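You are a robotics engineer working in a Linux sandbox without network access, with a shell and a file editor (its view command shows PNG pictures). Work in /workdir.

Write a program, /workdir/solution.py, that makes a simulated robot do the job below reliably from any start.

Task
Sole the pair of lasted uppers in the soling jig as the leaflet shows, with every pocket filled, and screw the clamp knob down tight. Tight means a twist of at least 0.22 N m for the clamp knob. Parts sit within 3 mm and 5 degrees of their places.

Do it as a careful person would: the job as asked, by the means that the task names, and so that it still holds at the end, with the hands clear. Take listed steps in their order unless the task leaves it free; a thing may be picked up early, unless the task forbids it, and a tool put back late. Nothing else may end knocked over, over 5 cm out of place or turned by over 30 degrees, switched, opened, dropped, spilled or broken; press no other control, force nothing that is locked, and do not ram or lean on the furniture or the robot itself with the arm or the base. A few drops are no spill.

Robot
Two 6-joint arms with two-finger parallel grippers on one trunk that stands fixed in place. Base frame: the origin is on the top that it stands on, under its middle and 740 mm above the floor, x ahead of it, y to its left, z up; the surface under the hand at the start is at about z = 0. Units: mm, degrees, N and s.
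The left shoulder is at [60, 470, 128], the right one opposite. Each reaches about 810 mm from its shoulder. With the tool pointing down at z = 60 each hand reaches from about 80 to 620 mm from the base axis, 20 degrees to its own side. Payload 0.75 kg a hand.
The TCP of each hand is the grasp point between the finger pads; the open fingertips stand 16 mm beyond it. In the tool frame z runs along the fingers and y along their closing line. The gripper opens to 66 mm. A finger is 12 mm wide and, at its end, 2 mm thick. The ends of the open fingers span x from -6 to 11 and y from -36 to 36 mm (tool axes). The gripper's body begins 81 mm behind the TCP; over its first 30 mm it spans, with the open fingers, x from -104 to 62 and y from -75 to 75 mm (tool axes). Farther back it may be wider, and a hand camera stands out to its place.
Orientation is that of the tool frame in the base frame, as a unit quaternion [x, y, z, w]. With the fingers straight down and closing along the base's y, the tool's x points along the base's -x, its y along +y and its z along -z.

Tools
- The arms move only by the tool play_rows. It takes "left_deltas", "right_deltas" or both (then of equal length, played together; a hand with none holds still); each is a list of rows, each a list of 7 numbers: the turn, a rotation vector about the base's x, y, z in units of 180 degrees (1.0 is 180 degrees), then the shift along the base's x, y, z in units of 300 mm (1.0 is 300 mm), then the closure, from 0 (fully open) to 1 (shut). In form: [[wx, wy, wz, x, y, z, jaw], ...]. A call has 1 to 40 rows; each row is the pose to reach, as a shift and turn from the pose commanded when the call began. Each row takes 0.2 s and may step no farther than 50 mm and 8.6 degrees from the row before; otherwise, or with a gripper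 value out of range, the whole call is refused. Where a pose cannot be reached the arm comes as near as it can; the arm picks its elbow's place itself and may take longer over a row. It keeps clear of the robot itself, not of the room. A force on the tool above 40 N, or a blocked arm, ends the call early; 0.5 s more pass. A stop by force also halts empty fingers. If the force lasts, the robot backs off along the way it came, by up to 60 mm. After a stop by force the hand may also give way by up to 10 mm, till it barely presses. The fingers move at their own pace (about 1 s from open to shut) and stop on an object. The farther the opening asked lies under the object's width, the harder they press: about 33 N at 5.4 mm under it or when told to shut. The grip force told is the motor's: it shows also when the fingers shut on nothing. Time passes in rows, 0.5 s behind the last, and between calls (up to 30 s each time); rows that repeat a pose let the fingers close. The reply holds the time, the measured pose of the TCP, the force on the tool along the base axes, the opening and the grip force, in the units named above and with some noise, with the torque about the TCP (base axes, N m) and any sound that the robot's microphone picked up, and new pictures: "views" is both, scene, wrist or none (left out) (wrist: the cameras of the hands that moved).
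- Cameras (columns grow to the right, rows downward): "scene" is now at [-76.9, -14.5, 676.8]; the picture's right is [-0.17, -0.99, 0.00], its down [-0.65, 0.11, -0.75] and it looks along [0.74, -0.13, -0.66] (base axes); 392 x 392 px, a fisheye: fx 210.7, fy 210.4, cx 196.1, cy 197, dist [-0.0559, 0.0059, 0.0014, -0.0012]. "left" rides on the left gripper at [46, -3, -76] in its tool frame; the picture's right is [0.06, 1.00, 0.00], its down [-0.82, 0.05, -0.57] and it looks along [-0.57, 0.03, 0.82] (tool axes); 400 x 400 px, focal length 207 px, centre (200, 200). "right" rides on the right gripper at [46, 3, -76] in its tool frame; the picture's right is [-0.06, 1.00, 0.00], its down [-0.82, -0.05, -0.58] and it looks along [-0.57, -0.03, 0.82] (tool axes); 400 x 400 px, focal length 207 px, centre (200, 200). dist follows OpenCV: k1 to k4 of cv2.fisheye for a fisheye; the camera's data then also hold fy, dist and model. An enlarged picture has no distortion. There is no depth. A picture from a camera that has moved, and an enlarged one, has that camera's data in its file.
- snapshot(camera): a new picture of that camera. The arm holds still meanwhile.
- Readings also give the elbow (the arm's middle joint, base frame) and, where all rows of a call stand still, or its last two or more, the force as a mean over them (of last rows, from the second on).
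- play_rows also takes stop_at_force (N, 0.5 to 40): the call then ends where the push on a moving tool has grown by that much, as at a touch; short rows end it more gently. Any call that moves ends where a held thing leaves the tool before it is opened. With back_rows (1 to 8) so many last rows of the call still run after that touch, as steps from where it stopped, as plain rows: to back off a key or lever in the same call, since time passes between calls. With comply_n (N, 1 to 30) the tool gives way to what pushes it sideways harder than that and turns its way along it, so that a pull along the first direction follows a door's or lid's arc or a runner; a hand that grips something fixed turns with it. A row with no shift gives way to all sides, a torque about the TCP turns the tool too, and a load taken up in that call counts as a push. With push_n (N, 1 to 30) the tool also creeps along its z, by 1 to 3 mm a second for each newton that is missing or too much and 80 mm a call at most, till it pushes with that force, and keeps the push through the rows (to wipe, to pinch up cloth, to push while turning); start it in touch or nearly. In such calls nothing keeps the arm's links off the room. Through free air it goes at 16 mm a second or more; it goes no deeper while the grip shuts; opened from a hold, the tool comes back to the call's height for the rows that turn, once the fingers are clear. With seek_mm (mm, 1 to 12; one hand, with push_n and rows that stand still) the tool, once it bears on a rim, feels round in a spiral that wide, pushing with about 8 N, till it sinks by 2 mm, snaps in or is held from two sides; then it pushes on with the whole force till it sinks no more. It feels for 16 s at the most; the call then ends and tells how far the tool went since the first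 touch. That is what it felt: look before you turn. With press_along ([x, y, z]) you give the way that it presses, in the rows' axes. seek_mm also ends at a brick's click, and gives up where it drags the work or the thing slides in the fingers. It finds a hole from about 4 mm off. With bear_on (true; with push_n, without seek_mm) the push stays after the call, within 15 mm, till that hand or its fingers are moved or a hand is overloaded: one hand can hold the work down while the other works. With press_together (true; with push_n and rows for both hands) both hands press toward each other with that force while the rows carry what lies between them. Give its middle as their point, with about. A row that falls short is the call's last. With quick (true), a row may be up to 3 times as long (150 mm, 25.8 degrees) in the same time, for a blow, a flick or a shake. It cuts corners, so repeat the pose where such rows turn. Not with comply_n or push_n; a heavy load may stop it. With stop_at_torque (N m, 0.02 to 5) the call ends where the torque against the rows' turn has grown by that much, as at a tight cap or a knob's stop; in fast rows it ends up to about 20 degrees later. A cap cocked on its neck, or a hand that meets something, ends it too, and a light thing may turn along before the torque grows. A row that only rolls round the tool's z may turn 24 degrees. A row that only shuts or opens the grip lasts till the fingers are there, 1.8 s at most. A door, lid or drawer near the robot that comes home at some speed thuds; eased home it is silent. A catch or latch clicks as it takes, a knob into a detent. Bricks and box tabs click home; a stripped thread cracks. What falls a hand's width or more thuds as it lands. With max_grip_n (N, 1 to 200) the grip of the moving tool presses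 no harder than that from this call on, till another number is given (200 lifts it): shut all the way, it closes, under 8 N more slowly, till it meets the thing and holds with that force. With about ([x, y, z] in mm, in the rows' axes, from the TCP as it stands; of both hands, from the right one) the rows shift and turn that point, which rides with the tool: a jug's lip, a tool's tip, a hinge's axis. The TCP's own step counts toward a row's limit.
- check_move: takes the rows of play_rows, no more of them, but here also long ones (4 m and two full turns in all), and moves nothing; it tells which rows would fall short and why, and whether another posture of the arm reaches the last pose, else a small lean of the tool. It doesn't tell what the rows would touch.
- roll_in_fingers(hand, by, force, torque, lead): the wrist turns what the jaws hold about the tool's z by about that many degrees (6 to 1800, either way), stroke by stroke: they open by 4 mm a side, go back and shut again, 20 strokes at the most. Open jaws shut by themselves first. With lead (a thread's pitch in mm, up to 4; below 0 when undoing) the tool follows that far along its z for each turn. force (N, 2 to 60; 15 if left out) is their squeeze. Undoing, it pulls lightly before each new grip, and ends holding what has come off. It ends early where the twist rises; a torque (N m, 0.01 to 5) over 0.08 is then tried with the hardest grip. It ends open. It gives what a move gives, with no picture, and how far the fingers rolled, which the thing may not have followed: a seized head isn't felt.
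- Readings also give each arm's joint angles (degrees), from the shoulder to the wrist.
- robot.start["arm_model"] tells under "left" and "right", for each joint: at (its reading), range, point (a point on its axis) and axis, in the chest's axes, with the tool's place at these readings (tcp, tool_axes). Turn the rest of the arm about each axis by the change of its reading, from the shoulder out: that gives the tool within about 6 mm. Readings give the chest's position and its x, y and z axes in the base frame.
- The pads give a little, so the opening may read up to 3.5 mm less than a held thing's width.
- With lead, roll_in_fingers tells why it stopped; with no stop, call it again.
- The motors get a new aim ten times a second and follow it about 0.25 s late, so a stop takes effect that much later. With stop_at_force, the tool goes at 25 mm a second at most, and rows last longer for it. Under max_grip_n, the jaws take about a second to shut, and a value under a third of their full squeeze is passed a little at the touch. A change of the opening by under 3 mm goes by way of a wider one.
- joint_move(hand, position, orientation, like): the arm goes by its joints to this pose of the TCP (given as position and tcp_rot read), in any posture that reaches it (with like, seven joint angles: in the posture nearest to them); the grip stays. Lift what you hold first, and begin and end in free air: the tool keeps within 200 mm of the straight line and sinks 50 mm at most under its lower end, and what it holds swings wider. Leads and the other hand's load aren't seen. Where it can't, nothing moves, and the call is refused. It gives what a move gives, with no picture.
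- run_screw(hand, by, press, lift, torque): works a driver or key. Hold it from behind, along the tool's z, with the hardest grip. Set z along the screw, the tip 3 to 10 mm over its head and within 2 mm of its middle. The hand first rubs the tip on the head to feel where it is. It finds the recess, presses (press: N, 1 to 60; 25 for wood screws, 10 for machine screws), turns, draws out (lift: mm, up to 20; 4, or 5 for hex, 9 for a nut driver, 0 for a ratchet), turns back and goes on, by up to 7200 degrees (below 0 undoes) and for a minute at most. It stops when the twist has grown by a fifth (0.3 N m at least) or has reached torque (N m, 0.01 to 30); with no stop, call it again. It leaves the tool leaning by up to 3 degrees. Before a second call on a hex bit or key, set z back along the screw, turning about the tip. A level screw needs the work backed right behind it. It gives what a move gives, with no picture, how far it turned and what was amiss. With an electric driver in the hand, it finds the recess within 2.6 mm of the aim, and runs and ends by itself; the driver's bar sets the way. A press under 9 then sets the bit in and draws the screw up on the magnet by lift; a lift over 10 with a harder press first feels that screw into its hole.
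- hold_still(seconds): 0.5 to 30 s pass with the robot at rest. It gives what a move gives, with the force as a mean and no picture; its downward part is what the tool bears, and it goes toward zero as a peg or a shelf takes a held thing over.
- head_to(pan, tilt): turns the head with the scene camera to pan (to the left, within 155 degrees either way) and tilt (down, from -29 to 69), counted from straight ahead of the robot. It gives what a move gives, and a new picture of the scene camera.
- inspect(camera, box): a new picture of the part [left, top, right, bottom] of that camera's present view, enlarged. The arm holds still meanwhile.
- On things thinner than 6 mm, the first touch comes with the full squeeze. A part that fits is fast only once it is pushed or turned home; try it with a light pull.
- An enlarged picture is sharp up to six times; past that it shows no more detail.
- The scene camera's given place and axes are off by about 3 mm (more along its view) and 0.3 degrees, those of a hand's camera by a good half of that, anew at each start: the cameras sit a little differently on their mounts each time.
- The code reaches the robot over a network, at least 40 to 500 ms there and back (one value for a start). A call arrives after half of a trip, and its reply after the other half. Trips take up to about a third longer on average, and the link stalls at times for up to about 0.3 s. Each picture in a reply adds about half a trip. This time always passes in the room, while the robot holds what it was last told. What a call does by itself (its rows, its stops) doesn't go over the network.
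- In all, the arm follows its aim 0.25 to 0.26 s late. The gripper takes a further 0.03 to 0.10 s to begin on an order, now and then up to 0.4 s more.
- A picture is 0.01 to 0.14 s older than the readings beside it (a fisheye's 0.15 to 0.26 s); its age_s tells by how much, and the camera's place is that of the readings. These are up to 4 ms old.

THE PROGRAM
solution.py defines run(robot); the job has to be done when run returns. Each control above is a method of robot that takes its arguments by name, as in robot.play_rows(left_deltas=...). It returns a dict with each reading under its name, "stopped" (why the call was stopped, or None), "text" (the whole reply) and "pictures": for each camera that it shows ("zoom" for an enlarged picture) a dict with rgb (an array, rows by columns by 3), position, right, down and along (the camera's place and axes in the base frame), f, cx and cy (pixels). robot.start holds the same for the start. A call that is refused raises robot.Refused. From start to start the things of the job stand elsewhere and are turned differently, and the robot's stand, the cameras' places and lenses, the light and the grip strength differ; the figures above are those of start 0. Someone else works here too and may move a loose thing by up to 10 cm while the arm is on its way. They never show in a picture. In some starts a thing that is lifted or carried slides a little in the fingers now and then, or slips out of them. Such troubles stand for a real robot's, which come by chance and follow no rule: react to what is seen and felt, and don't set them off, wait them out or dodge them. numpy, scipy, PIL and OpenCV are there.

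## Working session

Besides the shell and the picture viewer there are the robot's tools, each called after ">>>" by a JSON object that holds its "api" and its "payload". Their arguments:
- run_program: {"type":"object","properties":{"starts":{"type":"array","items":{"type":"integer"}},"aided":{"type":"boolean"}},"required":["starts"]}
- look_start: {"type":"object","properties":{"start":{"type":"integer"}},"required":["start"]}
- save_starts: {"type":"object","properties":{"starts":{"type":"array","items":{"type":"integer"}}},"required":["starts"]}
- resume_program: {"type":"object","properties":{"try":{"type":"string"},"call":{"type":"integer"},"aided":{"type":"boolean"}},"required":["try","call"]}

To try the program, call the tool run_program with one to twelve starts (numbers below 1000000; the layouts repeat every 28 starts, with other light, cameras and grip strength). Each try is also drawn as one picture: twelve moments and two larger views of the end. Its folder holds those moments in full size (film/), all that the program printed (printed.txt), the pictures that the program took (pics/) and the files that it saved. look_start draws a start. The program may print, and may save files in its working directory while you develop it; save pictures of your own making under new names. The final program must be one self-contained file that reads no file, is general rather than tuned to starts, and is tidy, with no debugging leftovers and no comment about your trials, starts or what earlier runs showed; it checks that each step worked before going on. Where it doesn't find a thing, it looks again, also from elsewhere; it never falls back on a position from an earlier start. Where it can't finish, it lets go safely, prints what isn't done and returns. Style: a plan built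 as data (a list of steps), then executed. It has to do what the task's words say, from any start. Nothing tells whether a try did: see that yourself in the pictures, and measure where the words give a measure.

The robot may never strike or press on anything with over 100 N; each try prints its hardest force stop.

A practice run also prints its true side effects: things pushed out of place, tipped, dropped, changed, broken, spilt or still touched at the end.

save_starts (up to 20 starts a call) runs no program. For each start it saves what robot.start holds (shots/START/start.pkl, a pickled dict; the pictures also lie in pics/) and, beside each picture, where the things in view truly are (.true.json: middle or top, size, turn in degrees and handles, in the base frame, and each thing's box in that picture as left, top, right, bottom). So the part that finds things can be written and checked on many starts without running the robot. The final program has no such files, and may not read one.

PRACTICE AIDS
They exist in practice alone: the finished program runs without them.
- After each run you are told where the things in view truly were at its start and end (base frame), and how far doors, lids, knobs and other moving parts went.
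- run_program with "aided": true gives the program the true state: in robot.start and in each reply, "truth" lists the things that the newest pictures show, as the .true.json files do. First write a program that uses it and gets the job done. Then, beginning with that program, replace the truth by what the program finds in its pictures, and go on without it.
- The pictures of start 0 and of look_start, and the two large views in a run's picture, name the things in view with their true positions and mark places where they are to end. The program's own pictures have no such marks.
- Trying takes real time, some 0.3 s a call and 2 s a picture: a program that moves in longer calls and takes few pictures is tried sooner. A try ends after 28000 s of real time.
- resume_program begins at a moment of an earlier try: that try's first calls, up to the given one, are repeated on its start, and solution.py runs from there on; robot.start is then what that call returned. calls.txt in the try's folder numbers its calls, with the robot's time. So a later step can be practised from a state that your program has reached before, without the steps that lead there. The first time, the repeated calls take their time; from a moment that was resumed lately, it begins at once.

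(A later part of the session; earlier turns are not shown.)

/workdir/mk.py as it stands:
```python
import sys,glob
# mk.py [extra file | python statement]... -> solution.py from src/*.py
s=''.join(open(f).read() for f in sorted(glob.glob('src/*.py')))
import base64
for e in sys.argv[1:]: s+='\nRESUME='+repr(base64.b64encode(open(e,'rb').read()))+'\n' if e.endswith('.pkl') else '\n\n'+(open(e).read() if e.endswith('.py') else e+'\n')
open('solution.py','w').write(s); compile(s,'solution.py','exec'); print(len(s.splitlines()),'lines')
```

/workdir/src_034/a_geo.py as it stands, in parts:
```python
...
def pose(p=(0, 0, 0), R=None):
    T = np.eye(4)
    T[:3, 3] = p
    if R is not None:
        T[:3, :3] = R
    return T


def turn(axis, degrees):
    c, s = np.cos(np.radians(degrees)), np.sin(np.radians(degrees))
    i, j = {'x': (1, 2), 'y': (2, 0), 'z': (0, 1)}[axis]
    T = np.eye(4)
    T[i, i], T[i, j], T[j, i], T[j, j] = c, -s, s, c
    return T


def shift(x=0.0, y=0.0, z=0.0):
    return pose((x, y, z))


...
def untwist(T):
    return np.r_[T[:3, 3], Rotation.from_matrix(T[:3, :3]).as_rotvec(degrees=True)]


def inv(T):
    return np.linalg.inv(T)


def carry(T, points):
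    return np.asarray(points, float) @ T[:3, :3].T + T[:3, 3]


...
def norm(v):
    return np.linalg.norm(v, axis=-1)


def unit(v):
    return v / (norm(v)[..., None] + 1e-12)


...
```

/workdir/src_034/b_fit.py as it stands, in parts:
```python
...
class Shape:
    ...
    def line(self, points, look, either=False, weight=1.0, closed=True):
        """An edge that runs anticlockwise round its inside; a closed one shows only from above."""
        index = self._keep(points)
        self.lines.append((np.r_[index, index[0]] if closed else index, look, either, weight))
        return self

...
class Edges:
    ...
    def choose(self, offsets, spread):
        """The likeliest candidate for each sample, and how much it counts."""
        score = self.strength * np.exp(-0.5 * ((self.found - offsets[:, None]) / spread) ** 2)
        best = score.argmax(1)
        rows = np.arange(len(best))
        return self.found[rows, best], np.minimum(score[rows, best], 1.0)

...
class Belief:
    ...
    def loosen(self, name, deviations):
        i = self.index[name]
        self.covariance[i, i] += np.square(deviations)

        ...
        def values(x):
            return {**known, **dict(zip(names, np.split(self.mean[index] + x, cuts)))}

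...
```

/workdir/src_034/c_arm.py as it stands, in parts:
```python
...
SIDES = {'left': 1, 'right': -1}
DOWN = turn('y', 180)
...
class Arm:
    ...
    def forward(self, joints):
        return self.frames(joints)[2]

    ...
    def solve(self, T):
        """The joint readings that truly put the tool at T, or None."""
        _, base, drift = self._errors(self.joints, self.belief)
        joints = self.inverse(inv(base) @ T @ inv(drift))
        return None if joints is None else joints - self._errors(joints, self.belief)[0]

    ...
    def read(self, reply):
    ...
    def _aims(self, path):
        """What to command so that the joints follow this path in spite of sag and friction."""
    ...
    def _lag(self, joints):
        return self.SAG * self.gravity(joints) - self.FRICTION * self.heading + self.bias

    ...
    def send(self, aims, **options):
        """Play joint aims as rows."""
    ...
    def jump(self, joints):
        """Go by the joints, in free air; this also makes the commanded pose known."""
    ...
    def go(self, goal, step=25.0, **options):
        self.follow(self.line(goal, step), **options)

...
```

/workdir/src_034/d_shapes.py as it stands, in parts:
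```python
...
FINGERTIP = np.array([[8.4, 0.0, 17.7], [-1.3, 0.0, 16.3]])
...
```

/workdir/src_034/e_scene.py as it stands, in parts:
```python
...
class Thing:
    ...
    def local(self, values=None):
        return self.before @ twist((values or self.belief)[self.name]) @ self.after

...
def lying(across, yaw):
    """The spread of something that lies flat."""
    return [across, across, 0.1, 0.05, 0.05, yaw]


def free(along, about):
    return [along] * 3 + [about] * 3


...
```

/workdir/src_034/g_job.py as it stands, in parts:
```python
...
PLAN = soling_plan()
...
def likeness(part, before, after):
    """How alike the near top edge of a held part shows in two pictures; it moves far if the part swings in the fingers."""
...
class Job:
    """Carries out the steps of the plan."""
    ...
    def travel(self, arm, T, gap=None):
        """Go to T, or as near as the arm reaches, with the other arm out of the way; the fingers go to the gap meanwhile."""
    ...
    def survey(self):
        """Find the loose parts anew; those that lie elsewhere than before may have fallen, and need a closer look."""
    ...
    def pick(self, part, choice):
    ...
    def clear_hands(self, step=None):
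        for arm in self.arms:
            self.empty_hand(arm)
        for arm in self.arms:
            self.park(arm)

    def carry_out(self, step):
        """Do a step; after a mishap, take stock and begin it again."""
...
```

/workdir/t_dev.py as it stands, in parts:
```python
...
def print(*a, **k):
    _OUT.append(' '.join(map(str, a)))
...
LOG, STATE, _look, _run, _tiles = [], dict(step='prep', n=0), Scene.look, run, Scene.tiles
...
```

```bash
cd /workdir && cat > m_pad2.py <<'E'
import sys,glob,re,numpy as np
rows=[]
for run in sys.argv[2:]:
  for f in sorted(glob.glob(f'/workdir/runs/{run}*/out.txt')):
    for blk in open(f).read().split('\n== ')[1:]:
        name=blk.split(' call')[0]
        if sys.argv[1] not in name or 'touch' not in blk: continue
        g=re.findall(r'gap 0.0 -> (\S+) \S+ z (\S+)',blk); ch=re.findall(r'\] (\w+) cost \S+ w (\d+) lean (\d+)',blk)
        m=re.findall(r'miss \[(.*?)\] proud (\S+) stop (\S+) .*like (\S*)',blk)
        if not g or not m: continue
        v=np.array(m[-1][0].split(),float)
        rows.append((ch[-1][0]=='left',int(ch[-1][2]),10-(float(g[-1][1])-17.7),float(m[-1][2]),v[0],v[1],v[2],float(m[-1][1]),len(m),float(re.findall(r'touch (\S+)',blk)[0])))
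a=np.array(rows); d=a[:,2]-a[:,3]
for nm,k in (('L',a[:,0]==1),('R',a[:,0]==0)):
    print(nm,k.sum(),'miss xy mean',a[k,4:6].mean(0).round(2),'sd',a[k,4:6].std(0).round(2),'proud',a[k,7].mean().round(2),a[k,7].std().round(2),'d',d[k].mean().round(2),d[k].std().round(2),'slope x~d',np.polyfit(d[k],a[k,4],1).round(2),'corr',np.corrcoef(d[k],a[k,4])[0,1].round(2),'touch',a[k,9].mean().round(2),a[k,9].std().round(2))
E
python m_pad2.py pad 030 032 034; python m_pad2.py shank 030 032 034; python m_pad2.py light 030 032 034
```

```text
L 67 miss xy mean [ 0.71 -0.04] sd [0.67 0.72] proud -0.0 0.88 d 1.17 1.44 slope x~d [0.05 0.66] corr 0.1 touch -0.83 1.11
R 71 miss xy mean [ 0.46 -0.05] sd [0.58 0.63] proud -0.39 0.76 d 0.72 1.17 slope x~d [-0.06  0.5 ] corr -0.12 touch -1.52 0.66
L 24 miss xy mean [0.07 0.38] sd [0.85 0.42] proud -0.12 0.67 d 0.28 1.01 slope x~d [0.13 0.03] corr 0.15 touch -1.2 0.44
R 23 miss xy mean [-0.19  0.52] sd [0.42 0.61] proud -0.62 0.65 d 0.34 0.76 slope x~d [ 0.02 -0.2 ] corr 0.03 touch -1.59 0.6
L 23 miss xy mean [0.05 0.31] sd [0.74 0.56] proud 0.41 0.75 d 0.08 1.94 slope x~d [-0.13  0.06] corr -0.34 touch -0.45 0.64
R 23 miss xy mean [-0.22  0.47] sd [0.44 0.38] proud 0.05 0.71 d 0.25 2.0 slope x~d [ 0.02 -0.23] corr 0.1 touch -1.08 0.79
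```

```bash
cd /workdir && cat > x_pad.py <<'E'
def wig(self, above, inside, home, radius, prof, pace):
    lead, sinking, rest = self.line(above, 3.0), self.line(inside, pace, above), self.line(home, 1.5, inside)
    path = np.array(lead + sinking + rest + rest[-1:])
    here = self.forward(sinking[0])[:2, 3]
    J = np.array([self.forward(sinking[0] + step)[:2, 3] - here for step in 0.1 * np.eye(6)]).T / 0.1
    free_joints = np.diag([1, 0, 0, 0.3, 1, 0])
    sway = free_joints @ J.T @ inv(J @ free_joints @ J.T); n = len(sinking)
    for k in range(n + len(rest) - 1):
        size = {'const': min(1.0, (k + 1) / 4), 'grow': max(0, (k + 1 - 0.35 * n) / (0.65 * n))}[prof] if k < n else 0.5
        phase = k * 2 * np.pi / 6
        path[len(lead) + k] += size * (radius * sway @ [np.cos(phase), np.sin(phase)] + np.eye(6)[5] * 0.7 * np.sin(0.7 * phase) * (radius > 0))
    self.send(self._aims(path))
VAR = [('A', 1.6, 'const', 0.5, 0.0), ('B', 1.6, 'const', 0.5, 0.6), ('C', 0.8, 'const', 0.5, 0.6), ('D', 0.0, 'const', 0.5, 0.6), ('E', 1.6, 'const', 0.22, 0.6), ('F', 2.0, 'grow', 0.25, 0.6), ('G', 0.9, 'const', 0.22, 0.6)]
def _run(robot):
    global VERBOSE
    job = Job(robot)
    for step in PLAN[:5]: job.carry_out(step)
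    VERBOSE = False; rng = np.random.default_rng(int(abs(job.scene.parts[0].pose()[0, 3]) * 1000))
    for name in ('left outer pad', 'right outer pad', 'left inner pad', 'left arch shank', 'left heel pad', 'right heel pad', 'left outer pad'):
        step = next(s for s in PLAN if s.name == name); STATE['step'] = name; print('== ' + name + ' call 0 t 0')
        try:
            part, choice, spot = job.choose(step)
            if spot is not None: continue
            job.pick(part, choice)
            arm, base, entry = choice.arm, job.placed[step.base], step.entry
            seat = step.seat @ turn('z', choice.place_turn)
            goal = lambda h: shift(z=h) @ base.pose() @ seat @ inv(part.local())
            def observe(slide):
                part.loosen(free(slide, 0 if part.kind.round else slide * part.kind.length / 100)); return job.observe(arm, [part, base], least=0.25)
            job.travel(arm, goal(entry + 30)); base.loosen(lying(0.3, 0.3)); observe(1.0)
            for j, v in enumerate(rng.permutation(len(VAR))):
                tag, radius, prof, pace, bias = VAR[v]
                if j: arm.go(goal(entry + 25), 8)
                arm.go(goal(entry + 7), 8); v0 = observe(0.5)
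                stop = entry - carry(inv(part.local()), FINGERTIP)[:, 2].min()
                lead = -bias * unit(arm.pose()[:3, 0] * [1, 1, 0])
                wig(arm, *(shift(*lead) @ goal(h) for h in (entry + 2, stop + 0.2, stop - 1.3)), radius, prof, pace)
                view = observe(0.0); miss = (part.pose() - base.pose() @ seat)[:3, 3]; like = likeness(part, v0, view)
                res = 'swung' if like < 0.27 else 'in' if miss[2] < min(stop + 1.8, entry - 2.0) and norm(miss[:2]) < 2.2 else 'rim'
                print('  RES', name.replace(' ', '_'), arm.side, j, tag, res, round(stop, 1), *untwist(inv(base.pose() @ seat) @ part.pose())[:3].round(1), round(like, 2))
                if res == 'swung': break
        except Trouble as e: print('  TROUBLE', e)
        try:
            job.clear_hands(); job.survey()
        except Trouble as e: print('  TROUBLE', e)
E
python mk.py t_dev.py x_pad.py
```

```text
2074 lines
```

>>> {"api": "run_program", "payload": {"starts": [10,19,8,14,13,18,15,6,1,0,5,9]}}

```text
start 10: the program ran to its end; ended at 944 s after 465 calls; force stops 0; side effects: none; picture: runs/035_start10/film.png
truly, at the start (base frame, mm): left outsole middle [343.0, 159.0, 5.0], turned 1.0 degrees; left midsole middle [266.0, 308.0, 11.0], turned 180.0 degrees; lasted left upper middle [411.0, 448.0, 41.0], turned 68.0 degrees; cushion pad middle [226.0, 436.0, 5.0], turned -9.0 degrees; heel light middle [193.0, 42.0, 5.0], turned -170.0 degrees; press cap middle [157.0, 188.0, 9.0], turned -144.0 degrees; right outsole middle [292.0, -214.0, 5.0], turned 171.0 degrees; right midsole middle [556.0, -372.0, 11.0], turned 71.0 degrees; lasted right upper middle [277.0, -498.0, 41.0], turned -86.0 degrees; cushion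 pad middle [247.0, -381.0, 5.0], turned 90.0 degrees; cushion pad middle [150.0, -372.0, 5.0], turned -63.0 degrees; arch shank middle [109.0, -357.0, 5.0], turned 92.0 degrees; press cap middle [53.0, -327.0, 9.0], turned -147.0 degrees; press bar middle [398.0, -447.0, 6.0], turned 109.0 degrees; clamp knob middle [138.0, 116.0, 9.0], turned -62.0 degrees; soling leaflet middle [547.0, -18.0, 133.0], turned -91.0 degrees
truly, at the end (base frame, mm): left outsole middle [313.0, 40.0, 17.0], turned 0.0 degrees; left midsole middle [310.0, 40.0, 30.0], turned 0.0 degrees; lasted left upper middle [411.0, 448.0, 41.0], turned 68.0 degrees; cushion pad middle [249.0, 178.0, 5.0], turned -17.0 degrees; arch shank middle [316.0, 208.0, 5.0], turned -136.0 degrees; press cap middle [157.0, 188.0, 9.0], turned -144.0 degrees; right midsole middle [313.0, -81.0, 27.0], turned 1.0 degrees; lasted right upper middle [277.0, -498.0, 41.0], turned -86.0 degrees; heel light middle [457.0, -277.0, 5.0], turned -84.0 degrees; arch shank middle [109.0, -357.0, 5.0], turned 92.0 degrees; press cap middle [53.0, -327.0, 9.0], turned -147.0 degrees; press bar middle [398.0, -447.0, 6.0], turned 109.0 degrees; clamp knob middle [138.0, 116.0, 9.0], turned -62.0 degrees; left cavity frame middle [338.0, -839.0, 14.0], turned -90.0 degrees
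END calls 465 t 943.1 real 1338

start 19: the program ran to its end; ended at 1167 s after 490 calls; force stops 0; side effects: none; picture: runs/035_start19/film.png
truly, at the start (base frame, mm): left outsole middle [451.0, 165.0, 5.0], turned -7.0 degrees; left midsole middle [617.0, 295.0, 11.0], turned 20.0 degrees; lasted left upper middle [443.0, 443.0, 41.0], turned 98.0 degrees; cushion pad middle [303.0, 169.0, 5.0], turned -71.0 degrees; heel light middle [236.0, -1.0, 5.0], turned 30.0 degrees; arch shank middle [340.0, 466.0, 5.0], turned -133.0 degrees; press cap middle [93.0, 179.0, 9.0], turned 110.0 degrees; right outsole middle [436.0, -216.0, 5.0], turned 0.0 degrees; right midsole middle [660.0, -447.0, 11.0], turned 74.0 degrees; lasted right upper middle [447.0, -321.0, 41.0], turned 8.0 degrees; cushion pad middle [435.0, -154.0, 5.0], turned 133.0 degrees; cushion pad middle [207.0, -259.0, 5.0], turned 52.0 degrees; arch shank middle [367.0, -157.0, 5.0], turned -17.0 degrees; press cap middle [258.0, -322.0, 9.0], turned -101.0 degrees; press bar middle [507.0, -523.0, 6.0], turned -131.0 degrees; clamp knob middle [231.0, 155.0, 9.0], turned -29.0 degrees
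truly, at the end (base frame, mm): left midsole middle [411.0, 41.0, 29.0], turned 0.0 degrees; lasted left upper middle [443.0, 443.0, 41.0], turned 98.0 degrees; cushion pad middle [303.0, 169.0, 5.0], turned -71.0 degrees; cushion pad middle [270.0, 207.0, 5.0], turned -144.0 degrees; arch shank middle [305.0, 268.0, 5.0], turned -135.0 degrees; press cap middle [93.0, 179.0, 9.0], turned 110.0 degrees; right midsole middle [412.0, -82.0, 27.0], turned 0.0 degrees; lasted right upper middle [447.0, -321.0, 41.0], turned 8.0 degrees; heel light middle [239.0, -529.0, 5.0], turned 60.0 degrees; press cap middle [258.0, -322.0, 9.0], turned -101.0 degrees; press bar middle [507.0, -523.0, 6.0], turned -131.0 degrees; clamp knob middle [231.0, 155.0, 9.0], turned -29.0 degrees
END calls 490 t 1163.2 real 1617

start 8: the program ran to its end; ended at 1024 s after 507 calls; force stops 0; side effects: none; picture: runs/035_start8/film.png
truly, at the start (base frame, mm): left outsole middle [427.0, 170.0, 5.0], turned 1.0 degrees; left midsole middle [550.0, 259.0, 11.0], turned -2.0 degrees; lasted left upper middle [478.0, 364.0, 41.0], turned -11.0 degrees; cushion pad middle [218.0, 266.0, 5.0], turned 71.0 degrees; cushion pad middle [294.0, 477.0, 5.0], turned 60.0 degrees; heel light middle [398.0, 445.0, 5.0], turned -96.0 degrees; arch shank middle [134.0, 279.0, 5.0], turned -172.0 degrees; press cap middle [156.0, 83.0, 9.0], turned -51.0 degrees; right outsole middle [432.0, -242.0, 5.0], turned -5.0 degrees; right midsole middle [511.0, -452.0, 11.0], turned -90.0 degrees; lasted right upper middle [274.0, -463.0, 41.0], turned -66.0 degrees; cushion pad middle [237.0, -160.0, 5.0], turned -33.0 degrees; cushion pad middle [207.0, -261.0, 5.0],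 turned 78.0 degrees; cushion pad middle [283.0, -194.0, 5.0], turned 123.0 degrees; arch shank middle [263.0, -85.0, 5.0], turned -27.0 degrees; press cap middle [262.0, 115.0, 9.0], turned 176.0 degrees
truly, at the end (base frame, mm): left midsole middle [412.0, 40.0, 27.0], turned 0.0 degrees; lasted left upper middle [478.0, 364.0, 41.0], turned -11.0 degrees; cushion pad middle [275.0, 237.0, 5.0], turned 173.0 degrees; cushion pad middle [246.0, 180.0, 5.0], turned 4.0 degrees; heel light middle [398.0, 445.0, 5.0], turned -96.0 degrees; arch shank middle [309.0, 207.0, 5.0], turned -135.0 degrees; press cap middle [156.0, 83.0, 9.0], turned -51.0 degrees; right midsole middle [411.0, -82.0, 27.0], turned -1.0 degrees; lasted right upper middle [274.0, -463.0, 41.0], turned -66.0 degrees; cushion pad middle [277.0, -240.0, 5.0], turned -56.0 degrees; heel light middle [378.0, -442.0, 5.0], turned -148.0 degrees; press cap middle [262.0, 115.0, 9.0], turned 176.0 degrees; press bar middle [617.0, -332.0, 6.0], turned -72.0 degrees; clamp knob middle [151.0, -309.0, 9.0], turned 48.0 degrees
END calls 507 t 1023.1 real 1494

start 14: the program ran to its end; ended at 925 s after 395 calls; force stops 0; side effects: none; picture: runs/035_start14/film.png
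truly, at the start (base frame, mm): left outsole middle [264.0, 153.0, 5.0], turned 167.0 degrees; left midsole middle [471.0, 277.0, 11.0], turned -21.0 degrees; lasted left upper middle [203.0, 326.0, 41.0], turned 179.0 degrees; cushion pad middle [273.0, 48.0, 5.0], turned 29.0 degrees; cushion pad middle [312.0, 467.0, 5.0], turned 56.0 degrees; cushion pad middle [313.0, 236.0, 5.0], turned 140.0 degrees; heel light middle [140.0, 180.0, 5.0], turned -89.0 degrees; arch shank middle [396.0, 185.0, 5.0], turned -175.0 degrees; press cap middle [324.0, 350.0, 9.0], turned 104.0 degrees; right outsole middle [344.0, -217.0, 5.0], turned -1.0 degrees; right midsole middle [417.0, -313.0, 11.0], turned -1.0 degrees; lasted right upper middle [183.0, -317.0, 41.0], turned 158.0 degrees; cushion pad middle [551.0, -258.0, 5.0], turned -165.0 degrees; cushion pad middle [389.0, -474.0, 5.0], turned -33.0 degrees; cushion pad middle [412.0, -157.0, 5.0], turned 29.0 degrees; heel light middle [571.0, -478.0, 5.0], turned 26.0 degrees
truly, at the end (base frame, mm): left outsole middle [413.0, 40.0, 17.0], turned 0.0 degrees; left midsole middle [413.0, 40.0, 27.0], turned 1.0 degrees; lasted left upper middle [203.0, 326.0, 41.0], turned 179.0 degrees; cushion pad middle [250.0, 183.0, 5.0], turned -8.0 degrees; cushion pad middle [311.0, 242.0, 9.0], turned 100.0 degrees; heel light middle [140.0, 180.0, 5.0], turned -89.0 degrees; arch shank middle [249.0, 151.0, 5.0], turned 0.0 degrees; press cap middle [324.0, 350.0, 9.0], turned 104.0 degrees; right outsole middle [413.0, -81.0, 17.0], turned 0.0 degrees; right midsole middle [413.0, -81.0, 27.0], turned 1.0 degrees; lasted right upper middle [183.0, -317.0, 41.0], turned 158.0 degrees; cushion pad middle [412.0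, -157.0, 5.0], turned 29.0 degrees; heel light middle [571.0, -478.0, 5.0], turned 26.0 degrees; arch shank middle [213.0, -418.0, 5.0], turned 24.0 degrees; press cap middle [162.0, -224.0, 9.0], turned -18.0 degrees; press bar middle [631.0, -343.0, 6.0], turned 175.0 degrees
END calls 395 t 921.6 real 1312

start 13: the program ran to its end; ended at 1286 s after 614 calls; force stops 0; side effects: none; picture: runs/035_start13/film.png
truly, at the start (base frame, mm): left outsole middle [441.0, 166.0, 5.0], turned -6.0 degrees; left midsole middle [145.0, 333.0, 11.0], turned -150.0 degrees; lasted left upper middle [610.0, 380.0, 41.0], turned 90.0 degrees; cushion pad middle [237.0, 96.0, 5.0], turned 78.0 degrees; cushion pad middle [323.0, 190.0, 5.0], turned -132.0 degrees; heel light middle [550.0, 381.0, 5.0], turned 66.0 degrees; arch shank middle [374.0, 332.0, 5.0], turned 152.0 degrees; press cap middle [220.0, -59.0, 9.0], turned 5.0 degrees; right outsole middle [629.0, -354.0, 5.0], turned 112.0 degrees; right midsole middle [431.0, -285.0, 11.0], turned 2.0 degrees; lasted right upper middle [490.0, -456.0, 41.0], turned 69.0 degrees; cushion pad middle [219.0, -256.0, 5.0], turned -173.0 degrees; cushion pad middle [378.0, -405.0, 5.0], turned -149.0 degrees; cushion pad middle [405.0, -448.0, 5.0], turned 98.0 degrees; arch shank middle [118.0, -181.0, 5.0], turned -113.0 degrees; press cap middle [272.0, -199.0, 9.0], turned -54.0 degrees
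truly, at the end (base frame, mm): left outsole middle [412.0, 42.0, 17.0], turned 0.0 degrees; left midsole middle [412.0, 42.0, 27.0], turned 0.0 degrees; lasted left upper middle [610.0, 380.0, 41.0], turned 90.0 degrees; cushion pad middle [243.0, 183.0, 5.0], turned 123.0 degrees; cushion pad middle [274.0, 213.0, 5.0], turned -71.0 degrees; heel light middle [550.0, 381.0, 5.0], turned 66.0 degrees; arch shank middle [244.0, 152.0, 5.0], turned 0.0 degrees; press cap middle [220.0, -59.0, 9.0], turned 5.0 degrees; right outsole middle [413.0, -80.0, 17.0], turned 0.0 degrees; right midsole middle [413.0, -80.0, 27.0], turned -1.0 degrees; lasted right upper middle [490.0, -456.0, 41.0], turned 69.0 degrees; cushion pad middle [219.0, -256.0, 5.0], turned -173.0 degrees; arch shank middle [118.0, -181.0, 5.0], turned -113.0 degrees; press cap middle [272.0, -199.0, 9.0], turned -54.0 degrees; press bar middle [316.0, -343.0, 6.0], turned -92.0 degrees; clamp knob middle [385.0, -205.0, 9.0], turned -101.0 degrees
END calls 614 t 1281.9 real 1677

start 18: the program ran to its end; ended at 1188 s after 496 calls; force stops 0; side effects: none; picture: runs/035_start18/film.png
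truly, at the start (base frame, mm): left outsole middle [448.0, 156.0, 5.0], turned -6.0 degrees; left midsole middle [437.0, 323.0, 11.0], turned -29.0 degrees; lasted left upper middle [634.0, 426.0, 41.0], turned 37.0 degrees; cushion pad middle [250.0, -103.0, 5.0], turned 89.0 degrees; cushion pad middle [253.0, 267.0, 5.0], turned -116.0 degrees; heel light middle [219.0, 456.0, 5.0], turned -35.0 degrees; arch shank middle [281.0, 226.0, 5.0], turned 0.0 degrees; press cap middle [184.0, 180.0, 9.0], turned 154.0 degrees; right outsole middle [436.0, -219.0, 5.0], turned 2.0 degrees; right midsole middle [164.0, -276.0, 11.0], turned -74.0 degrees; lasted right upper middle [415.0, -370.0, 41.0], turned 168.0 degrees; cushion pad middle [203.0, -80.0, 5.0], turned 157.0 degrees; cushion pad middle [286.0, -435.0, 5.0], turned 90.0 degrees; cushion pad middle [320.0, -295.0, 5.0], turned 28.0 degrees; heel light middle [559.0, -274.0, 5.0], turned 116.0 degrees; arch shank middle [499.0, -287.0, 5.0], turned 152.0 degrees
truly, at the end (base frame, mm): left midsole middle [412.0, 40.0, 27.0], turned 0.0 degrees; lasted left upper middle [634.0, 426.0, 41.0], turned 37.0 degrees; cushion pad middle [245.0, 174.0, 5.0], turned -155.0 degrees; cushion pad middle [272.0, 148.0, 5.0], turned -115.0 degrees; arch shank middle [307.0, 205.0, 5.0], turned 45.0 degrees; press cap middle [184.0, 180.0, 9.0], turned 154.0 degrees; right midsole middle [411.0, -81.0, 27.0], turned 0.0 degrees; lasted right upper middle [415.0, -370.0, 41.0], turned 168.0 degrees; cushion pad middle [272.0, -212.0, 5.0], turned 60.0 degrees; press cap middle [213.0, 7.0, 9.0], turned 9.0 degrees; press bar middle [528.0, -499.0, 6.0], turned 13.0 degrees; clamp knob middle [120.0, 66.0,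 9.0], turned 124.0 degrees
right midsole: the move ended early: stopped in row 8 (right hand): the held thing left the tool; the commanded pose is now the measured one
right midsole: the move ended early: stopped in row 7 (right hand): the held thing left the tool; the commanded pose is now the measured one
END calls 496 t 1183.0 real 1547

start 15: the program ran to its end; ended at 1048 s after 512 calls; force stops 0; side effects: none; picture: runs/035_start15/film.png
truly, at the start (base frame, mm): left outsole middle [380.0, 157.0, 5.0], turned 2.0 degrees; left midsole middle [538.0, 305.0, 11.0], turned 163.0 degrees; lasted left upper middle [385.0, 471.0, 41.0], turned 130.0 degrees; cushion pad middle [314.0, -172.0, 5.0], turned -25.0 degrees; cushion pad middle [292.0, 224.0, 5.0], turned 5.0 degrees; heel light middle [243.0, -61.0, 5.0], turned 40.0 degrees; arch shank middle [199.0, 214.0, 5.0], turned 107.0 degrees; press cap middle [359.0, 258.0, 9.0], turned -123.0 degrees; right outsole middle [437.0, -214.0, 5.0], turned 0.0 degrees; right midsole middle [425.0, -305.0, 11.0], turned -4.0 degrees; lasted right upper middle [461.0, -445.0, 41.0], turned 128.0 degrees; cushion pad middle [297.0, -330.0, 5.0], turned -136.0 degrees; cushion pad middle [328.0, -468.0, 5.0], turned -120.0 degrees; heel light middle [168.0, -266.0, 5.0], turned 80.0 degrees; arch shank middle [284.0, -399.0, 5.0], turned 89.0 degrees; press cap middle [198.0, -334.0, 9.0], turned -51.0 degrees
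truly, at the end (base frame, mm): left midsole middle [413.0, 41.0, 27.0], turned 0.0 degrees; lasted left upper middle [385.0, 471.0, 41.0], turned 130.0 degrees; cushion pad middle [272.0, 176.0, 5.0], turned 83.0 degrees; press cap middle [359.0, 258.0, 9.0], turned -123.0 degrees; right midsole middle [412.0, -81.0, 27.0], turned -1.0 degrees; lasted right upper middle [461.0, -445.0, 41.0], turned 128.0 degrees; cushion pad middle [297.0, -330.0, 5.0], turned -136.0 degrees; cushion pad middle [307.0, -211.0, 5.0], turned 54.0 degrees; heel light middle [168.0, -266.0, 5.0], turned 80.0 degrees; arch shank middle [284.0, -399.0, 5.0], turned 89.0 degrees; press cap middle [198.0, -334.0, 9.0], turned -51.0 degrees; press bar middle [625.0, -421.0, 6.0], turned -5.0 degrees; clamp knob middle [250.0, -191.0, 9.0], turned 167.0 degrees
END calls 512 t 1047.5 real 1470

start 6: the program ran to its end; ended at 1147 s after 504 calls; force stops 0; side effects: none; picture: runs/035_start6/film.png
truly, at the start (base frame, mm): left outsole middle [442.0, 165.0, 5.0], turned 6.0 degrees; left midsole middle [569.0, 321.0, 11.0], turned -75.0 degrees; lasted left upper middle [279.0, 453.0, 41.0], turned 140.0 degrees; cushion pad middle [477.0, 242.0, 5.0], turned 165.0 degrees; cushion pad middle [250.0, -2.0, 5.0], turned -168.0 degrees; cushion pad middle [405.0, 242.0, 5.0], turned 37.0 degrees; heel light middle [364.0, 275.0, 5.0], turned -159.0 degrees; arch shank middle [423.0, 484.0, 5.0], turned -24.0 degrees; press cap middle [231.0, 272.0, 9.0], turned 103.0 degrees; right outsole middle [431.0, -220.0, 5.0], turned -6.0 degrees; right midsole middle [444.0, -309.0, 11.0], turned -1.0 degrees; lasted right upper middle [482.0, -509.0, 41.0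], turned 35.0 degrees; cushion pad middle [348.0, -400.0, 5.0], turned 130.0 degrees; heel light middle [230.0, -456.0, 5.0], turned -170.0 degrees; arch shank middle [169.0, -336.0, 5.0], turned -163.0 degrees; press cap middle [296.0, -303.0, 9.0], turned -65.0 degrees
truly, at the end (base frame, mm): left outsole middle [413.0, 41.0, 17.0], turned 0.0 degrees; left midsole middle [413.0, 40.0, 27.0], turned 0.0 degrees; lasted left upper middle [279.0, 453.0, 41.0], turned 140.0 degrees; cushion pad middle [308.0, 212.0, 5.0], turned -81.0 degrees; heel light middle [364.0, 275.0, 5.0], turned -159.0 degrees; press cap middle [231.0, 272.0, 9.0], turned 103.0 degrees; right midsole middle [411.0, -82.0, 27.0], turned -1.0 degrees; lasted right upper middle [482.0, -509.0, 41.0], turned 35.0 degrees; heel light middle [230.0, -456.0, 5.0], turned -170.0 degrees; arch shank middle [169.0, -336.0, 5.0], turned -163.0 degrees; press cap middle [296.0, -303.0, 9.0], turned -65.0 degrees; press bar middle [621.0, -310.0, 6.0], turned -15.0 degrees; clamp knob middle [308.0, 157.0, 9.0], turned -90.0 degrees
END calls 504 t 1144.3 real 1607

start 1: the program ran to its end; ended at 1160 s after 550 calls; force stops 0; side effects: none; picture: runs/035_start1/film.png
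truly, at the start (base frame, mm): left outsole middle [437.0, 174.0, 5.0], turned 0.0 degrees; left midsole middle [450.0, 265.0, 11.0], turned 6.0 degrees; lasted left upper middle [526.0, 411.0, 41.0], turned -76.0 degrees; cushion pad middle [509.0, 118.0, 5.0], turned 97.0 degrees; heel light middle [199.0, 309.0, 5.0], turned -7.0 degrees; arch shank middle [328.0, 321.0, 5.0], turned 180.0 degrees; press cap middle [162.0, 135.0, 9.0], turned 4.0 degrees; right outsole middle [375.0, -211.0, 5.0], turned -16.0 degrees; right midsole middle [455.0, -340.0, 11.0], turned -9.0 degrees; lasted right upper middle [383.0, -440.0, 41.0], turned 10.0 degrees; cushion pad middle [298.0, -350.0, 5.0], turned -120.0 degrees; cushion pad middle [327.0, -309.0, 5.0], turned -79.0 degrees; heel light middle [150.0, -381.0, 5.0], turned 67.0 degrees; arch shank middle [695.0, -295.0, 5.0], turned -70.0 degrees; press cap middle [296.0, 254.0, 9.0], turned -125.0 degrees; press bar middle [560.0, -499.0, 6.0], turned -175.0 degrees
truly, at the end (base frame, mm): left outsole middle [412.0, 41.0, 17.0], turned 0.0 degrees; left midsole middle [413.0, 40.0, 27.0], turned 1.0 degrees; lasted left upper middle [526.0, 411.0, 41.0], turned -76.0 degrees; cushion pad middle [244.0, 180.0, 5.0], turned 147.0 degrees; arch shank middle [276.0, 149.0, 5.0], turned 45.0 degrees; press cap middle [162.0, 135.0, 9.0], turned 4.0 degrees; right outsole middle [413.0, -81.0, 17.0], turned 0.0 degrees; right midsole middle [412.0, -81.0, 27.0], turned 0.0 degrees; lasted right upper middle [383.0, -440.0, 41.0], turned 10.0 degrees; heel light middle [150.0, -381.0, 5.0], turned 67.0 degrees; arch shank middle [695.0, -295.0, 5.0], turned -70.0 degrees; press cap middle [296.0, 254.0, 9.0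], turned -125.0 degrees; press bar middle [560.0, -499.0, 6.0], turned -175.0 degrees; clamp knob middle [250.0, 22.0, 9.0], turned -79.0 degrees; soling leaflet middle [636.0, -48.0, 133.0], turned -88.0 degrees
left outsole: the left outsole is not where it should be
END calls 550 t 1159.4 real 1663

start 0: the program ran to its end; ended at 1098 s after 504 calls; force stops 0; side effects: none; picture: runs/035_start0/film.png
truly, at the start (base frame, mm): left outsole middle [169.0, 303.0, 5.0], turned -84.0 degrees; left midsole middle [506.0, 463.0, 11.0], turned 36.0 degrees; lasted left upper middle [311.0, 294.0, 41.0], turned 77.0 degrees; cushion pad middle [191.0, -60.0, 5.0], turned -138.0 degrees; cushion pad middle [321.0, 474.0, 5.0], turned -79.0 degrees; heel light middle [445.0, 204.0, 5.0], turned 13.0 degrees; arch shank middle [292.0, 429.0, 5.0], turned 92.0 degrees; press cap middle [174.0, 69.0, 9.0], turned -106.0 degrees; right outsole middle [348.0, -154.0, 5.0], turned 8.0 degrees; right midsole middle [381.0, -260.0, 11.0], turned 15.0 degrees; lasted right upper middle [319.0, -397.0, 41.0], turned -4.0 degrees; cushion pad middle [232.0, -40.0, 5.0], turned -152.0 degrees; cushion pad middle [250.0, -296.0, 5.0], turned 46.0 degrees; heel light middle [233.0, -208.0, 5.0], turned 122.0 degrees; arch shank middle [271.0, -474.0, 5.0], turned -98.0 degrees; press cap middle [125.0, -168.0, 9.0], turned 60.0 degrees
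truly, at the end (base frame, mm): left outsole middle [363.0, 91.0, 17.0], turned 0.0 degrees; left midsole middle [363.0, 91.0, 27.0], turned 0.0 degrees; lasted left upper middle [311.0, 294.0, 41.0], turned 77.0 degrees; cushion pad middle [220.0, 141.0, 5.0], turned -18.0 degrees; heel light middle [445.0, 204.0, 5.0], turned 13.0 degrees; arch shank middle [367.0, 204.0, 5.0], turned 45.0 degrees; press cap middle [174.0, 69.0, 9.0], turned -106.0 degrees; right midsole middle [362.0, -30.0, 27.0], turned 1.0 degrees; lasted right upper middle [319.0, -397.0, 41.0], turned -4.0 degrees; cushion pad middle [308.0, -213.0, 5.0], turned 48.0 degrees; arch shank middle [271.0, -474.0, 5.0], turned -98.0 degrees; press cap middle [125.0, -168.0, 9.0], turned 60.0 degrees; press bar middle [575.0, -226.0, 6.0], turned -160.0 degrees; clamp knob middle [225.0, -148.0, 9.0], turned 78.0 degrees; left cavity frame middle [388.0, -789.0, 14.0], turned -90.0 degrees
END calls 504 t 1095.8 real 1566

start 5: the program ran to its end; ended at 953 s after 454 calls; force stops 0; side effects: none; picture: runs/035_start5/film.png
truly, at the start (base frame, mm): left outsole middle [432.0, 189.0, 5.0], turned 2.0 degrees; left midsole middle [448.0, 334.0, 11.0], turned -3.0 degrees; lasted left upper middle [502.0, 467.0, 41.0], turned 148.0 degrees; cushion pad middle [273.0, -79.0, 5.0], turned 105.0 degrees; cushion pad middle [296.0, 247.0, 5.0], turned 27.0 degrees; cushion pad middle [321.0, 157.0, 5.0], turned -59.0 degrees; heel light middle [266.0, 137.0, 5.0], turned 117.0 degrees; arch shank middle [352.0, 399.0, 5.0], turned 174.0 degrees; press cap middle [267.0, 345.0, 9.0], turned 155.0 degrees; right outsole middle [412.0, -210.0, 5.0], turned -178.0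 degrees; right midsole middle [574.0, -318.0, 11.0], turned 17.0 degrees; lasted right upper middle [423.0, -505.0, 41.0], turned -45.0 degrees; cushion pad middle [251.0, -137.0, 5.0], turned 81.0 degrees; cushion pad middle [224.0, -242.0, 5.0], turned -35.0 degrees; heel light middle [179.0, -344.0, 5.0], turned 28.0 degrees; press cap middle [155.0, -60.0, 9.0], turned -33.0 degrees
truly, at the end (base frame, mm): left outsole middle [412.0, 40.0, 17.0], turned 0.0 degrees; left midsole middle [412.0, 40.0, 27.0], turned -1.0 degrees; lasted left upper middle [502.0, 467.0, 41.0], turned 148.0 degrees; cushion pad middle [307.0, 238.0, 5.0], turned -47.0 degrees; heel light middle [266.0, 137.0, 5.0], turned 117.0 degrees; arch shank middle [248.0, 181.0, 5.0], turned -135.0 degrees; press cap middle [267.0, 345.0, 9.0], turned 155.0 degrees; right midsole middle [411.0, -82.0, 29.0], turned 0.0 degrees; lasted right upper middle [423.0, -505.0, 41.0], turned -45.0 degrees; heel light middle [179.0, -344.0, 5.0], turned 28.0 degrees; press cap middle [155.0, -60.0, 9.0], turned -33.0 degrees; press bar middle [584.0, -464.0, 6.0], turned 122.0 degrees; clamp knob middle [94.0, -280.0, 9.0], turned -130.0 degrees
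END calls 454 t 951.5 real 1329

start 9: the program ran to its end; ended at 1225 s after 506 calls; force stops 0; side effects: none; picture: runs/035_start9/film.png
truly, at the start (base frame, mm): left outsole middle [441.0, 173.0, 5.0], turned 7.0 degrees; left midsole middle [447.0, 291.0, 11.0], turned 0.0 degrees; cushion pad middle [585.0, 256.0, 5.0], turned -87.0 degrees; cushion pad middle [250.0, 56.0, 5.0], turned 102.0 degrees; cushion pad middle [241.0, 125.0, 5.0], turned 23.0 degrees; heel light middle [181.0, 334.0, 5.0], turned -146.0 degrees; press cap middle [112.0, 167.0, 9.0], turned -66.0 degrees; right outsole middle [449.0, -197.0, 5.0], turned 3.0 degrees; right midsole middle [486.0, -371.0, 11.0], turned 89.0 degrees; lasted right upper middle [288.0, -469.0, 41.0], turned -57.0 degrees; cushion pad middle [452.0, -259.0, 5.0], turned -180.0 degrees; cushion pad middle [229.0, -270.0, 5.0], turned 179.0 degrees; heel light middle [347.0, -323.0, 5.0], turned -93.0 degrees; press cap middle [295.0, -302.0, 9.0], turned 98.0 degrees; press bar middle [612.0, -371.0, 6.0], turned -105.0 degrees; clamp knob middle [258.0, -136.0, 9.0], turned 174.0 degrees
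truly, at the end (base frame, mm): left outsole middle [413.0, 41.0, 17.0], turned 0.0 degrees; left midsole middle [413.0, 41.0, 27.0], turned 0.0 degrees; lasted left upper middle [480.0, 485.0, 41.0], turned 172.0 degrees; cushion pad middle [281.0, 178.0, 5.0], turned -143.0 degrees; cushion pad middle [241.0, 125.0, 5.0], turned 23.0 degrees; heel light middle [181.0, 334.0, 5.0], turned -146.0 degrees; arch shank middle [279.0, 239.0, 5.0], turned 45.0 degrees; press cap middle [112.0, 167.0, 9.0], turned -66.0 degrees; right outsole middle [413.0, -81.0, 17.0], turned 0.0 degrees; right midsole middle [413.0, -80.0, 27.0], turned 0.0 degrees; lasted right upper middle [288.0, -469.0, 41.0], turned -57.0 degrees; cushion pad middle [308.0, -209.0, 5.0], turned -80.0 degrees; heel light middle [347.0, -323.0, 5.0], turned -93.0 degrees; arch shank middle [483.0, -515.0, 5.0], turned 153.0 degrees; press cap middle [295.0, -302.0, 9.0], turned 98.0 degrees; press bar middle [612.0, -371.0, 6.0], turned -105.0 degrees
END calls 506 t 1220.5 real 1691
```

```bash
cd /workdir; cat > m_pad3.py <<'E'
import sys,glob,collections,numpy as np
R=[[f.split('/')[-2]]+l.split()[1:] for f in sorted(glob.glob(f'runs/{sys.argv[1]}*/out.txt')) for l in open(f) if l.startswith('  RES')]
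for key in (lambda r:r[4],lambda r:(r[2],r[4]),lambda r:r[1],lambda r:r[3],lambda r:r[0][4:]):
    c=collections.defaultdict(collections.Counter)
    for r in R: c[key(r)][r[5]]+=1
    for k,v in sorted(c.items()): n=sum(v.values()); print(k,n,' '.join(f'{x} {v[x]/n:.2f}' for x in ('in','rim','swung')))
    print()
for tag in sorted({r[4] for r in R}):
  for res in ('in','rim'):
    a=np.array([r[6:10] for r in R if r[4]==tag and r[5]==res and 'pad' in r[1]],float); print(tag,res,len(a),a.mean(0).round(1),a.std(0).round(1),end=' | ')
  print()
E
python m_pad3.py 035; grep -h TROUBLE runs/035*/out.txt | sort | uniq -c
```

```text
A 76 in 0.67 rim 0.30 swung 0.03
B 75 in 0.69 rim 0.25 swung 0.05
C 75 in 0.63 rim 0.36 swung 0.01
D 76 in 0.46 rim 0.54 swung 0.00
E 76 in 0.78 rim 0.22 swung 0.00
F 76 in 0.70 rim 0.29 swung 0.01
G 75 in 0.69 rim 0.29 swung 0.01

('left', 'A') 53 in 0.60 rim 0.36 swung 0.04
('left', 'B') 53 in 0.60 rim 0.34 swung 0.06
('left', 'C') 51 in 0.49 rim 0.49 swung 0.02
('left', 'D') 53 in 0.34 rim 0.66 swung 0.00
('left', 'E') 53 in 0.68 rim 0.32 swung 0.00
('left', 'F') 52 in 0.58 rim 0.42 swung 0.00
('left', 'G') 52 in 0.58 rim 0.40 swung 0.02
('right', 'A') 23 in 0.83 rim 0.17 swung 0.00
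('right', 'B') 22 in 0.91 rim 0.05 swung 0.05
('right', 'C') 24 in 0.92 rim 0.08 swung 0.00
('right', 'D') 23 in 0.74 rim 0.26 swung 0.00
('right', 'E') 23 in 1.00 rim 0.00 swung 0.00
('right', 'F') 24 in 0.96 rim 0.00 swung 0.04
('right', 'G') 23 in 0.96 rim 0.04 swung 0.00

left_arch_shank 84 in 0.63 rim 0.37 swung 0.00
left_heel_pad 70 in 0.59 rim 0.37 swung 0.04
left_inner_pad 67 in 0.55 rim 0.43 swung 0.01
left_outer_pad 146 in 0.49 rim 0.49 swung 0.02
right_heel_pad 78 in 0.96 rim 0.03 swung 0.01
right_outer_pad 84 in 0.85 rim 0.14 swung 0.01

0 81 in 0.74 rim 0.23 swung 0.02
1 79 in 0.65 rim 0.34 swung 0.01
2 78 in 0.63 rim 0.33 swung 0.04
3 75 in 0.63 rim 0.35 swung 0.03
4 72 in 0.69 rim 0.31 swung 0.00
5 72 in 0.64 rim 0.36 swung 0.00
6 72 in 0.64 rim 0.35 swung 0.01

start0 49 in 0.71 rim 0.29 swung 0.00
start1 49 in 0.65 rim 0.35 swung 0.00
start10 38 in 0.53 rim 0.39 swung 0.08
start13 49 in 0.65 rim 0.35 swung 0.00
start14 31 in 0.71 rim 0.26 swung 0.03
start15 49 in 0.80 rim 0.18 swung 0.02
start18 35 in 0.54 rim 0.37 swung 0.09
start19 43 in 0.63 rim 0.35 swung 0.02
start5 39 in 0.59 rim 0.41 swung 0.00
start6 49 in 0.61 rim 0.39 swung 0.00
start8 49 in 0.80 rim 0.20 swung 0.00
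start9 49 in 0.63 rim 0.37 swung 0.00

A in 45 [5.2 0.5 0.  5. ] [1.4 0.8 0.5 1.3] | A rim 17 [ 5.2 -0.2  0.4  7.3] [1.2 2.1 1.6 2.1] | 
B in 44 [5.3 0.8 0.1 5.1] [1.3 0.7 0.6 1.3] | B rim 15 [4.9 0.  0.  7.2] [1.5 2.2 1.2 2. ] | 
C in 42 [ 5.4  0.7 -0.1  5.2] [1.2 0.7 0.5 1.3] | C rim 20 [ 4.7  0.5 -0.1  7. ] [1.4 1.5 1.2 1.6] | 
D in 30 [ 5.6  0.5 -0.   5.7] [1.1 0.8 0.6 1.3] | D rim 34 [4.9 0.3 0.1 7.8] [1.5 1.4 1.2 1.8] | 
E in 50 [5.2 0.7 0.1 4.9] [1.2 0.9 0.6 1.3] | E rim 14 [5.2 0.5 0.3 7.4] [1.5 1.9 1.4 2.8] | 
F in 43 [ 5.3  0.8 -0.2  5. ] [1.3 0.8 0.6 1.4] | F rim 20 [ 4.8  0.3 -0.2  7.6] [1.4 1.8 1.4 2.5] | 
G in 42 [ 5.2  0.9 -0.   4.8] [1.2 0.9 0.6 1.3] | G rim 20 [ 5.  -0.  -0.3  7.6] [1.5 2.  1.2 2.1] | 
      4   TROUBLE the cushion pad is not where it should be
```

```bash
cd /workdir && for s in 10 18 5 6 9; do echo "--$s"; grep "RES.*left" runs/035_start$s/out.txt | awk '{if($4==0) printf "\n%s stop %s:", substr($2,6,5), $7; printf " %s%s(%s,%s,%s)", $5, substr($6,1,1), $8,$9,$10}'; echo; done
```

```text
--10

outer stop 4.4: Dr(-1.6,-0.2,8.8) Fr(-0.9,-0.5,7.8) Bs(1.6,-0.1,5.5)
inner stop 5.3: Br(-2.7,1.1,8.5) Ar(-1.9,-0.2,7.2) Ci(-0.0,-0.0,5.9) Gi(-1.6,0.1,6.6) Ei(-0.4,0.3,6.4) Dr(-2.0,-0.3,7.9) Fi(-0.9,0.1,6.9)
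arch_ stop 4.8: Gi(-1.1,0.5,4.3) Ai(-1.0,0.6,4.7) Ei(-1.0,0.6,5.0) Cr(-1.5,1.6,8.0) Dr(-3.5,1.5,8.8) Bi(-0.7,1.3,5.8) Fi(-0.7,0.9,6.5)
heel_ stop 3.7: Ei(0.5,0.0,2.5) Ai(-0.7,0.0,2.1) Cs(0.5,-0.3,2.7)
outer stop 4.2: Cr(-1.6,-3.0,9.0) Gr(-1.2,-2.1,8.0) Fr(-1.9,0.2,6.6) Bi(0.6,0.1,4.3) Dr(-2.2,-0.3,5.4) Ei(-0.9,-0.7,4.3) Ai(-0.8,0.2,5.1)
--18

outer stop 8.3: Er(1.1,-1.0,10.1) Dr(0.9,-0.6,10.3) Ar(-0.8,0.8,8.1) Gr(-0.1,0.7,9.2) Br(0.0,0.4,8.7) Ci(0.7,0.5,7.8) Fr(1.5,0.4,8.7)
inner stop 2.5: Gr(-3.1,0.4,7.9) Fi(0.9,0.6,2.6) Dr(-0.7,1.2,7.1) Bs(1.3,0.9,2.6)
arch_ stop 5.1: Dr(0.8,-0.3,8.4) Fi(-0.3,-0.0,4.4) Ai(-0.5,0.2,4.5) Bi(-0.2,0.3,4.2) Cr(0.2,-1.3,8.3) Gr(-0.4,-1.8,7.6) Er(-0.6,-0.8,8.0)
heel_ stop 4.0: Bs(0.2,-0.1,5.5)
outer stop 5.7: Er(-0.7,-0.0,8.0) As(1.4,-0.1,4.9)
--5

outer stop 4.8: Di(0.0,0.6,5.0) Gi(0.9,-0.7,5.2) Fi(1.3,0.4,4.8) Bi(1.1,0.6,4.9) Ai(1.4,0.0,4.9) Cr(0.9,1.3,9.2) Er(2.0,0.3,12.0)
arch_ stop 6.5: Fi(-0.9,0.8,6.0) Gi(-0.8,1.3,6.3) Cr(-1.8,-1.5,9.0) Dr(-1.0,-0.5,8.6) Ar(-3.7,-1.6,9.6) Br(-0.5,-0.6,8.7) Er(-1.1,-0.7,9.4)
heel_ stop 4.7: Fr(0.4,0.7,6.8) Ei(0.8,0.9,6.2) Ci(0.2,0.6,6.2) Ar(-3.0,3.9,8.7) Bi(0.5,0.9,6.1) Gr(0.5,1.0,6.7) Dr(0.1,1.4,7.2)
outer stop 5.2: Di(1.1,0.8,4.8) Ai(1.5,0.5,4.8) Br(1.1,0.8,7.0) Ei(-0.0,-0.3,4.9) Fr(-2.3,-1.5,12.4) Gr(-0.5,-1.9,9.5) Ci(1.0,-0.6,4.7)
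--6

outer stop 4.3: Ar(2.4,-0.3,3.5) Fr(2.5,-0.0,3.4) Br(3.9,-1.6,7.3) Er(2.8,0.3,3.4) Gr(1.8,-1.2,6.7) Cr(2.4,-0.2,4.0) Dr(2.0,-0.9,5.8)
inner stop 4.2: Ci(1.2,-0.7,4.6) Gi(1.6,-1.2,4.1) Dr(2.0,-1.7,7.2) Ei(1.6,-1.0,3.6) Ai(1.3,-1.0,3.8) Fi(1.8,-0.2,3.7) Bi(1.9,0.1,3.8)
arch_ stop 7.6: Ci(0.9,0.5,7.0) Gi(0.1,0.3,6.7) Fi(0.8,0.2,6.9) Bi(1.0,-0.5,6.8) Di(0.2,-0.2,7.7) Ei(0.7,-0.2,7.0) Ai(-0.0,-0.7,7.2)
heel_ stop 5.4: Ar(0.2,-2.9,8.3) Dr(1.0,-1.4,7.1) Gr(2.0,-1.4,7.9) Bi(0.6,-0.7,6.2) Ci(1.1,-0.4,4.5) Fi(1.4,-0.6,4.2) Ei(1.9,-0.6,3.9)
outer stop 4.4: Ei(1.9,-0.4,3.7) Bi(1.8,-0.2,4.1) Fr(1.7,-2.6,8.6) Gr(2.1,-0.8,7.0) Dr(2.0,-1.1,6.8) Ar(2.3,-0.7,6.7) Cr(2.2,-1.1,6.9)
--9

outer stop 6.2: Gi(0.7,1.2,5.6) Cr(0.1,1.3,8.0) Ar(-1.2,2.2,10.7) Er(-2.2,4.5,11.3) Bi(-0.3,1.3,7.3) Dr(0.2,1.3,9.6) Fr(-0.7,2.7,11.4)
inner stop 4.2: Ei(0.3,-0.4,5.2) Ai(-0.0,-0.4,5.1) Bi(0.1,-0.3,5.4) Di(0.4,-0.4,5.3) Gr(-1.0,-1.1,6.7) Fr(1.3,-0.6,7.0) Cr(0.0,0.5,7.2)
arch_ stop 4.8: Fi(0.7,0.2,6.1) Gi(0.7,0.1,5.9) Ei(0.7,0.2,6.1) Ar(1.2,-0.7,8.5) Br(0.9,-0.6,8.8) Cr(0.6,-0.6,9.0) Dr(1.9,-1.6,10.1)
heel_ stop 4.9: Ci(0.7,-0.2,4.1) Gi(0.7,-0.2,4.5) Fi(0.3,-0.1,4.5) Er(-1.3,-1.7,8.2) Dr(-1.6,-2.7,8.3) Br(0.3,-0.2,6.5) Ai(-0.1,-0.2,6.3)
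outer stop 6.9: Fi(0.3,0.9,7.2) Ar(-1.7,2.6,10.5) Bi(-0.2,1.1,7.0) Di(0.0,1.1,7.5) Ci(-0.1,0.6,7.4) Ei(0.2,1.1,7.2) Gr(-0.1,1.0,9.1)
```

```bash
cd /workdir && cat > x_lag.py <<'E'
def _run(robot):
    global VERBOSE
    VERBOSE = False
    job = Job(robot)
    for arm in job.arms: arm.jump(job.rest(arm))
    for arm in job.arms:
        s = SIDES[arm.side]
        for x, y in ((450, 40), (360, 70), (250, 200), (560, 400)):
            T = shift(x, y * s, 190) @ turn('z', -40 * s) @ DOWN
            arm.jump(arm.solve(shift(z=30) @ T))
            if x < 300 or y > 300: T = shift(z=-70) @ T
            else: T = shift(z=-20) @ T
            for z, st in ((0, 8), (-18, 8), (-26, 0.5), (0, 8), (-18, 8), (-26, 0.5), (-10, 8), (-26, 3)):
                arm.go(shift(z=z) @ T, st, learn=False)
                print('  LAG', arm.side, x, y, z, st, *arm.heading.astype(int), *(arm.joints - arm.aim - arm._lag(arm.joints)).round(2), *(arm.pose() - shift(z=z) @ T)[:3, 3].round(1))
        arm.jump(job.rest(arm))
E
python mk.py t_dev.py x_lag.py
```

```text
2045 lines
```

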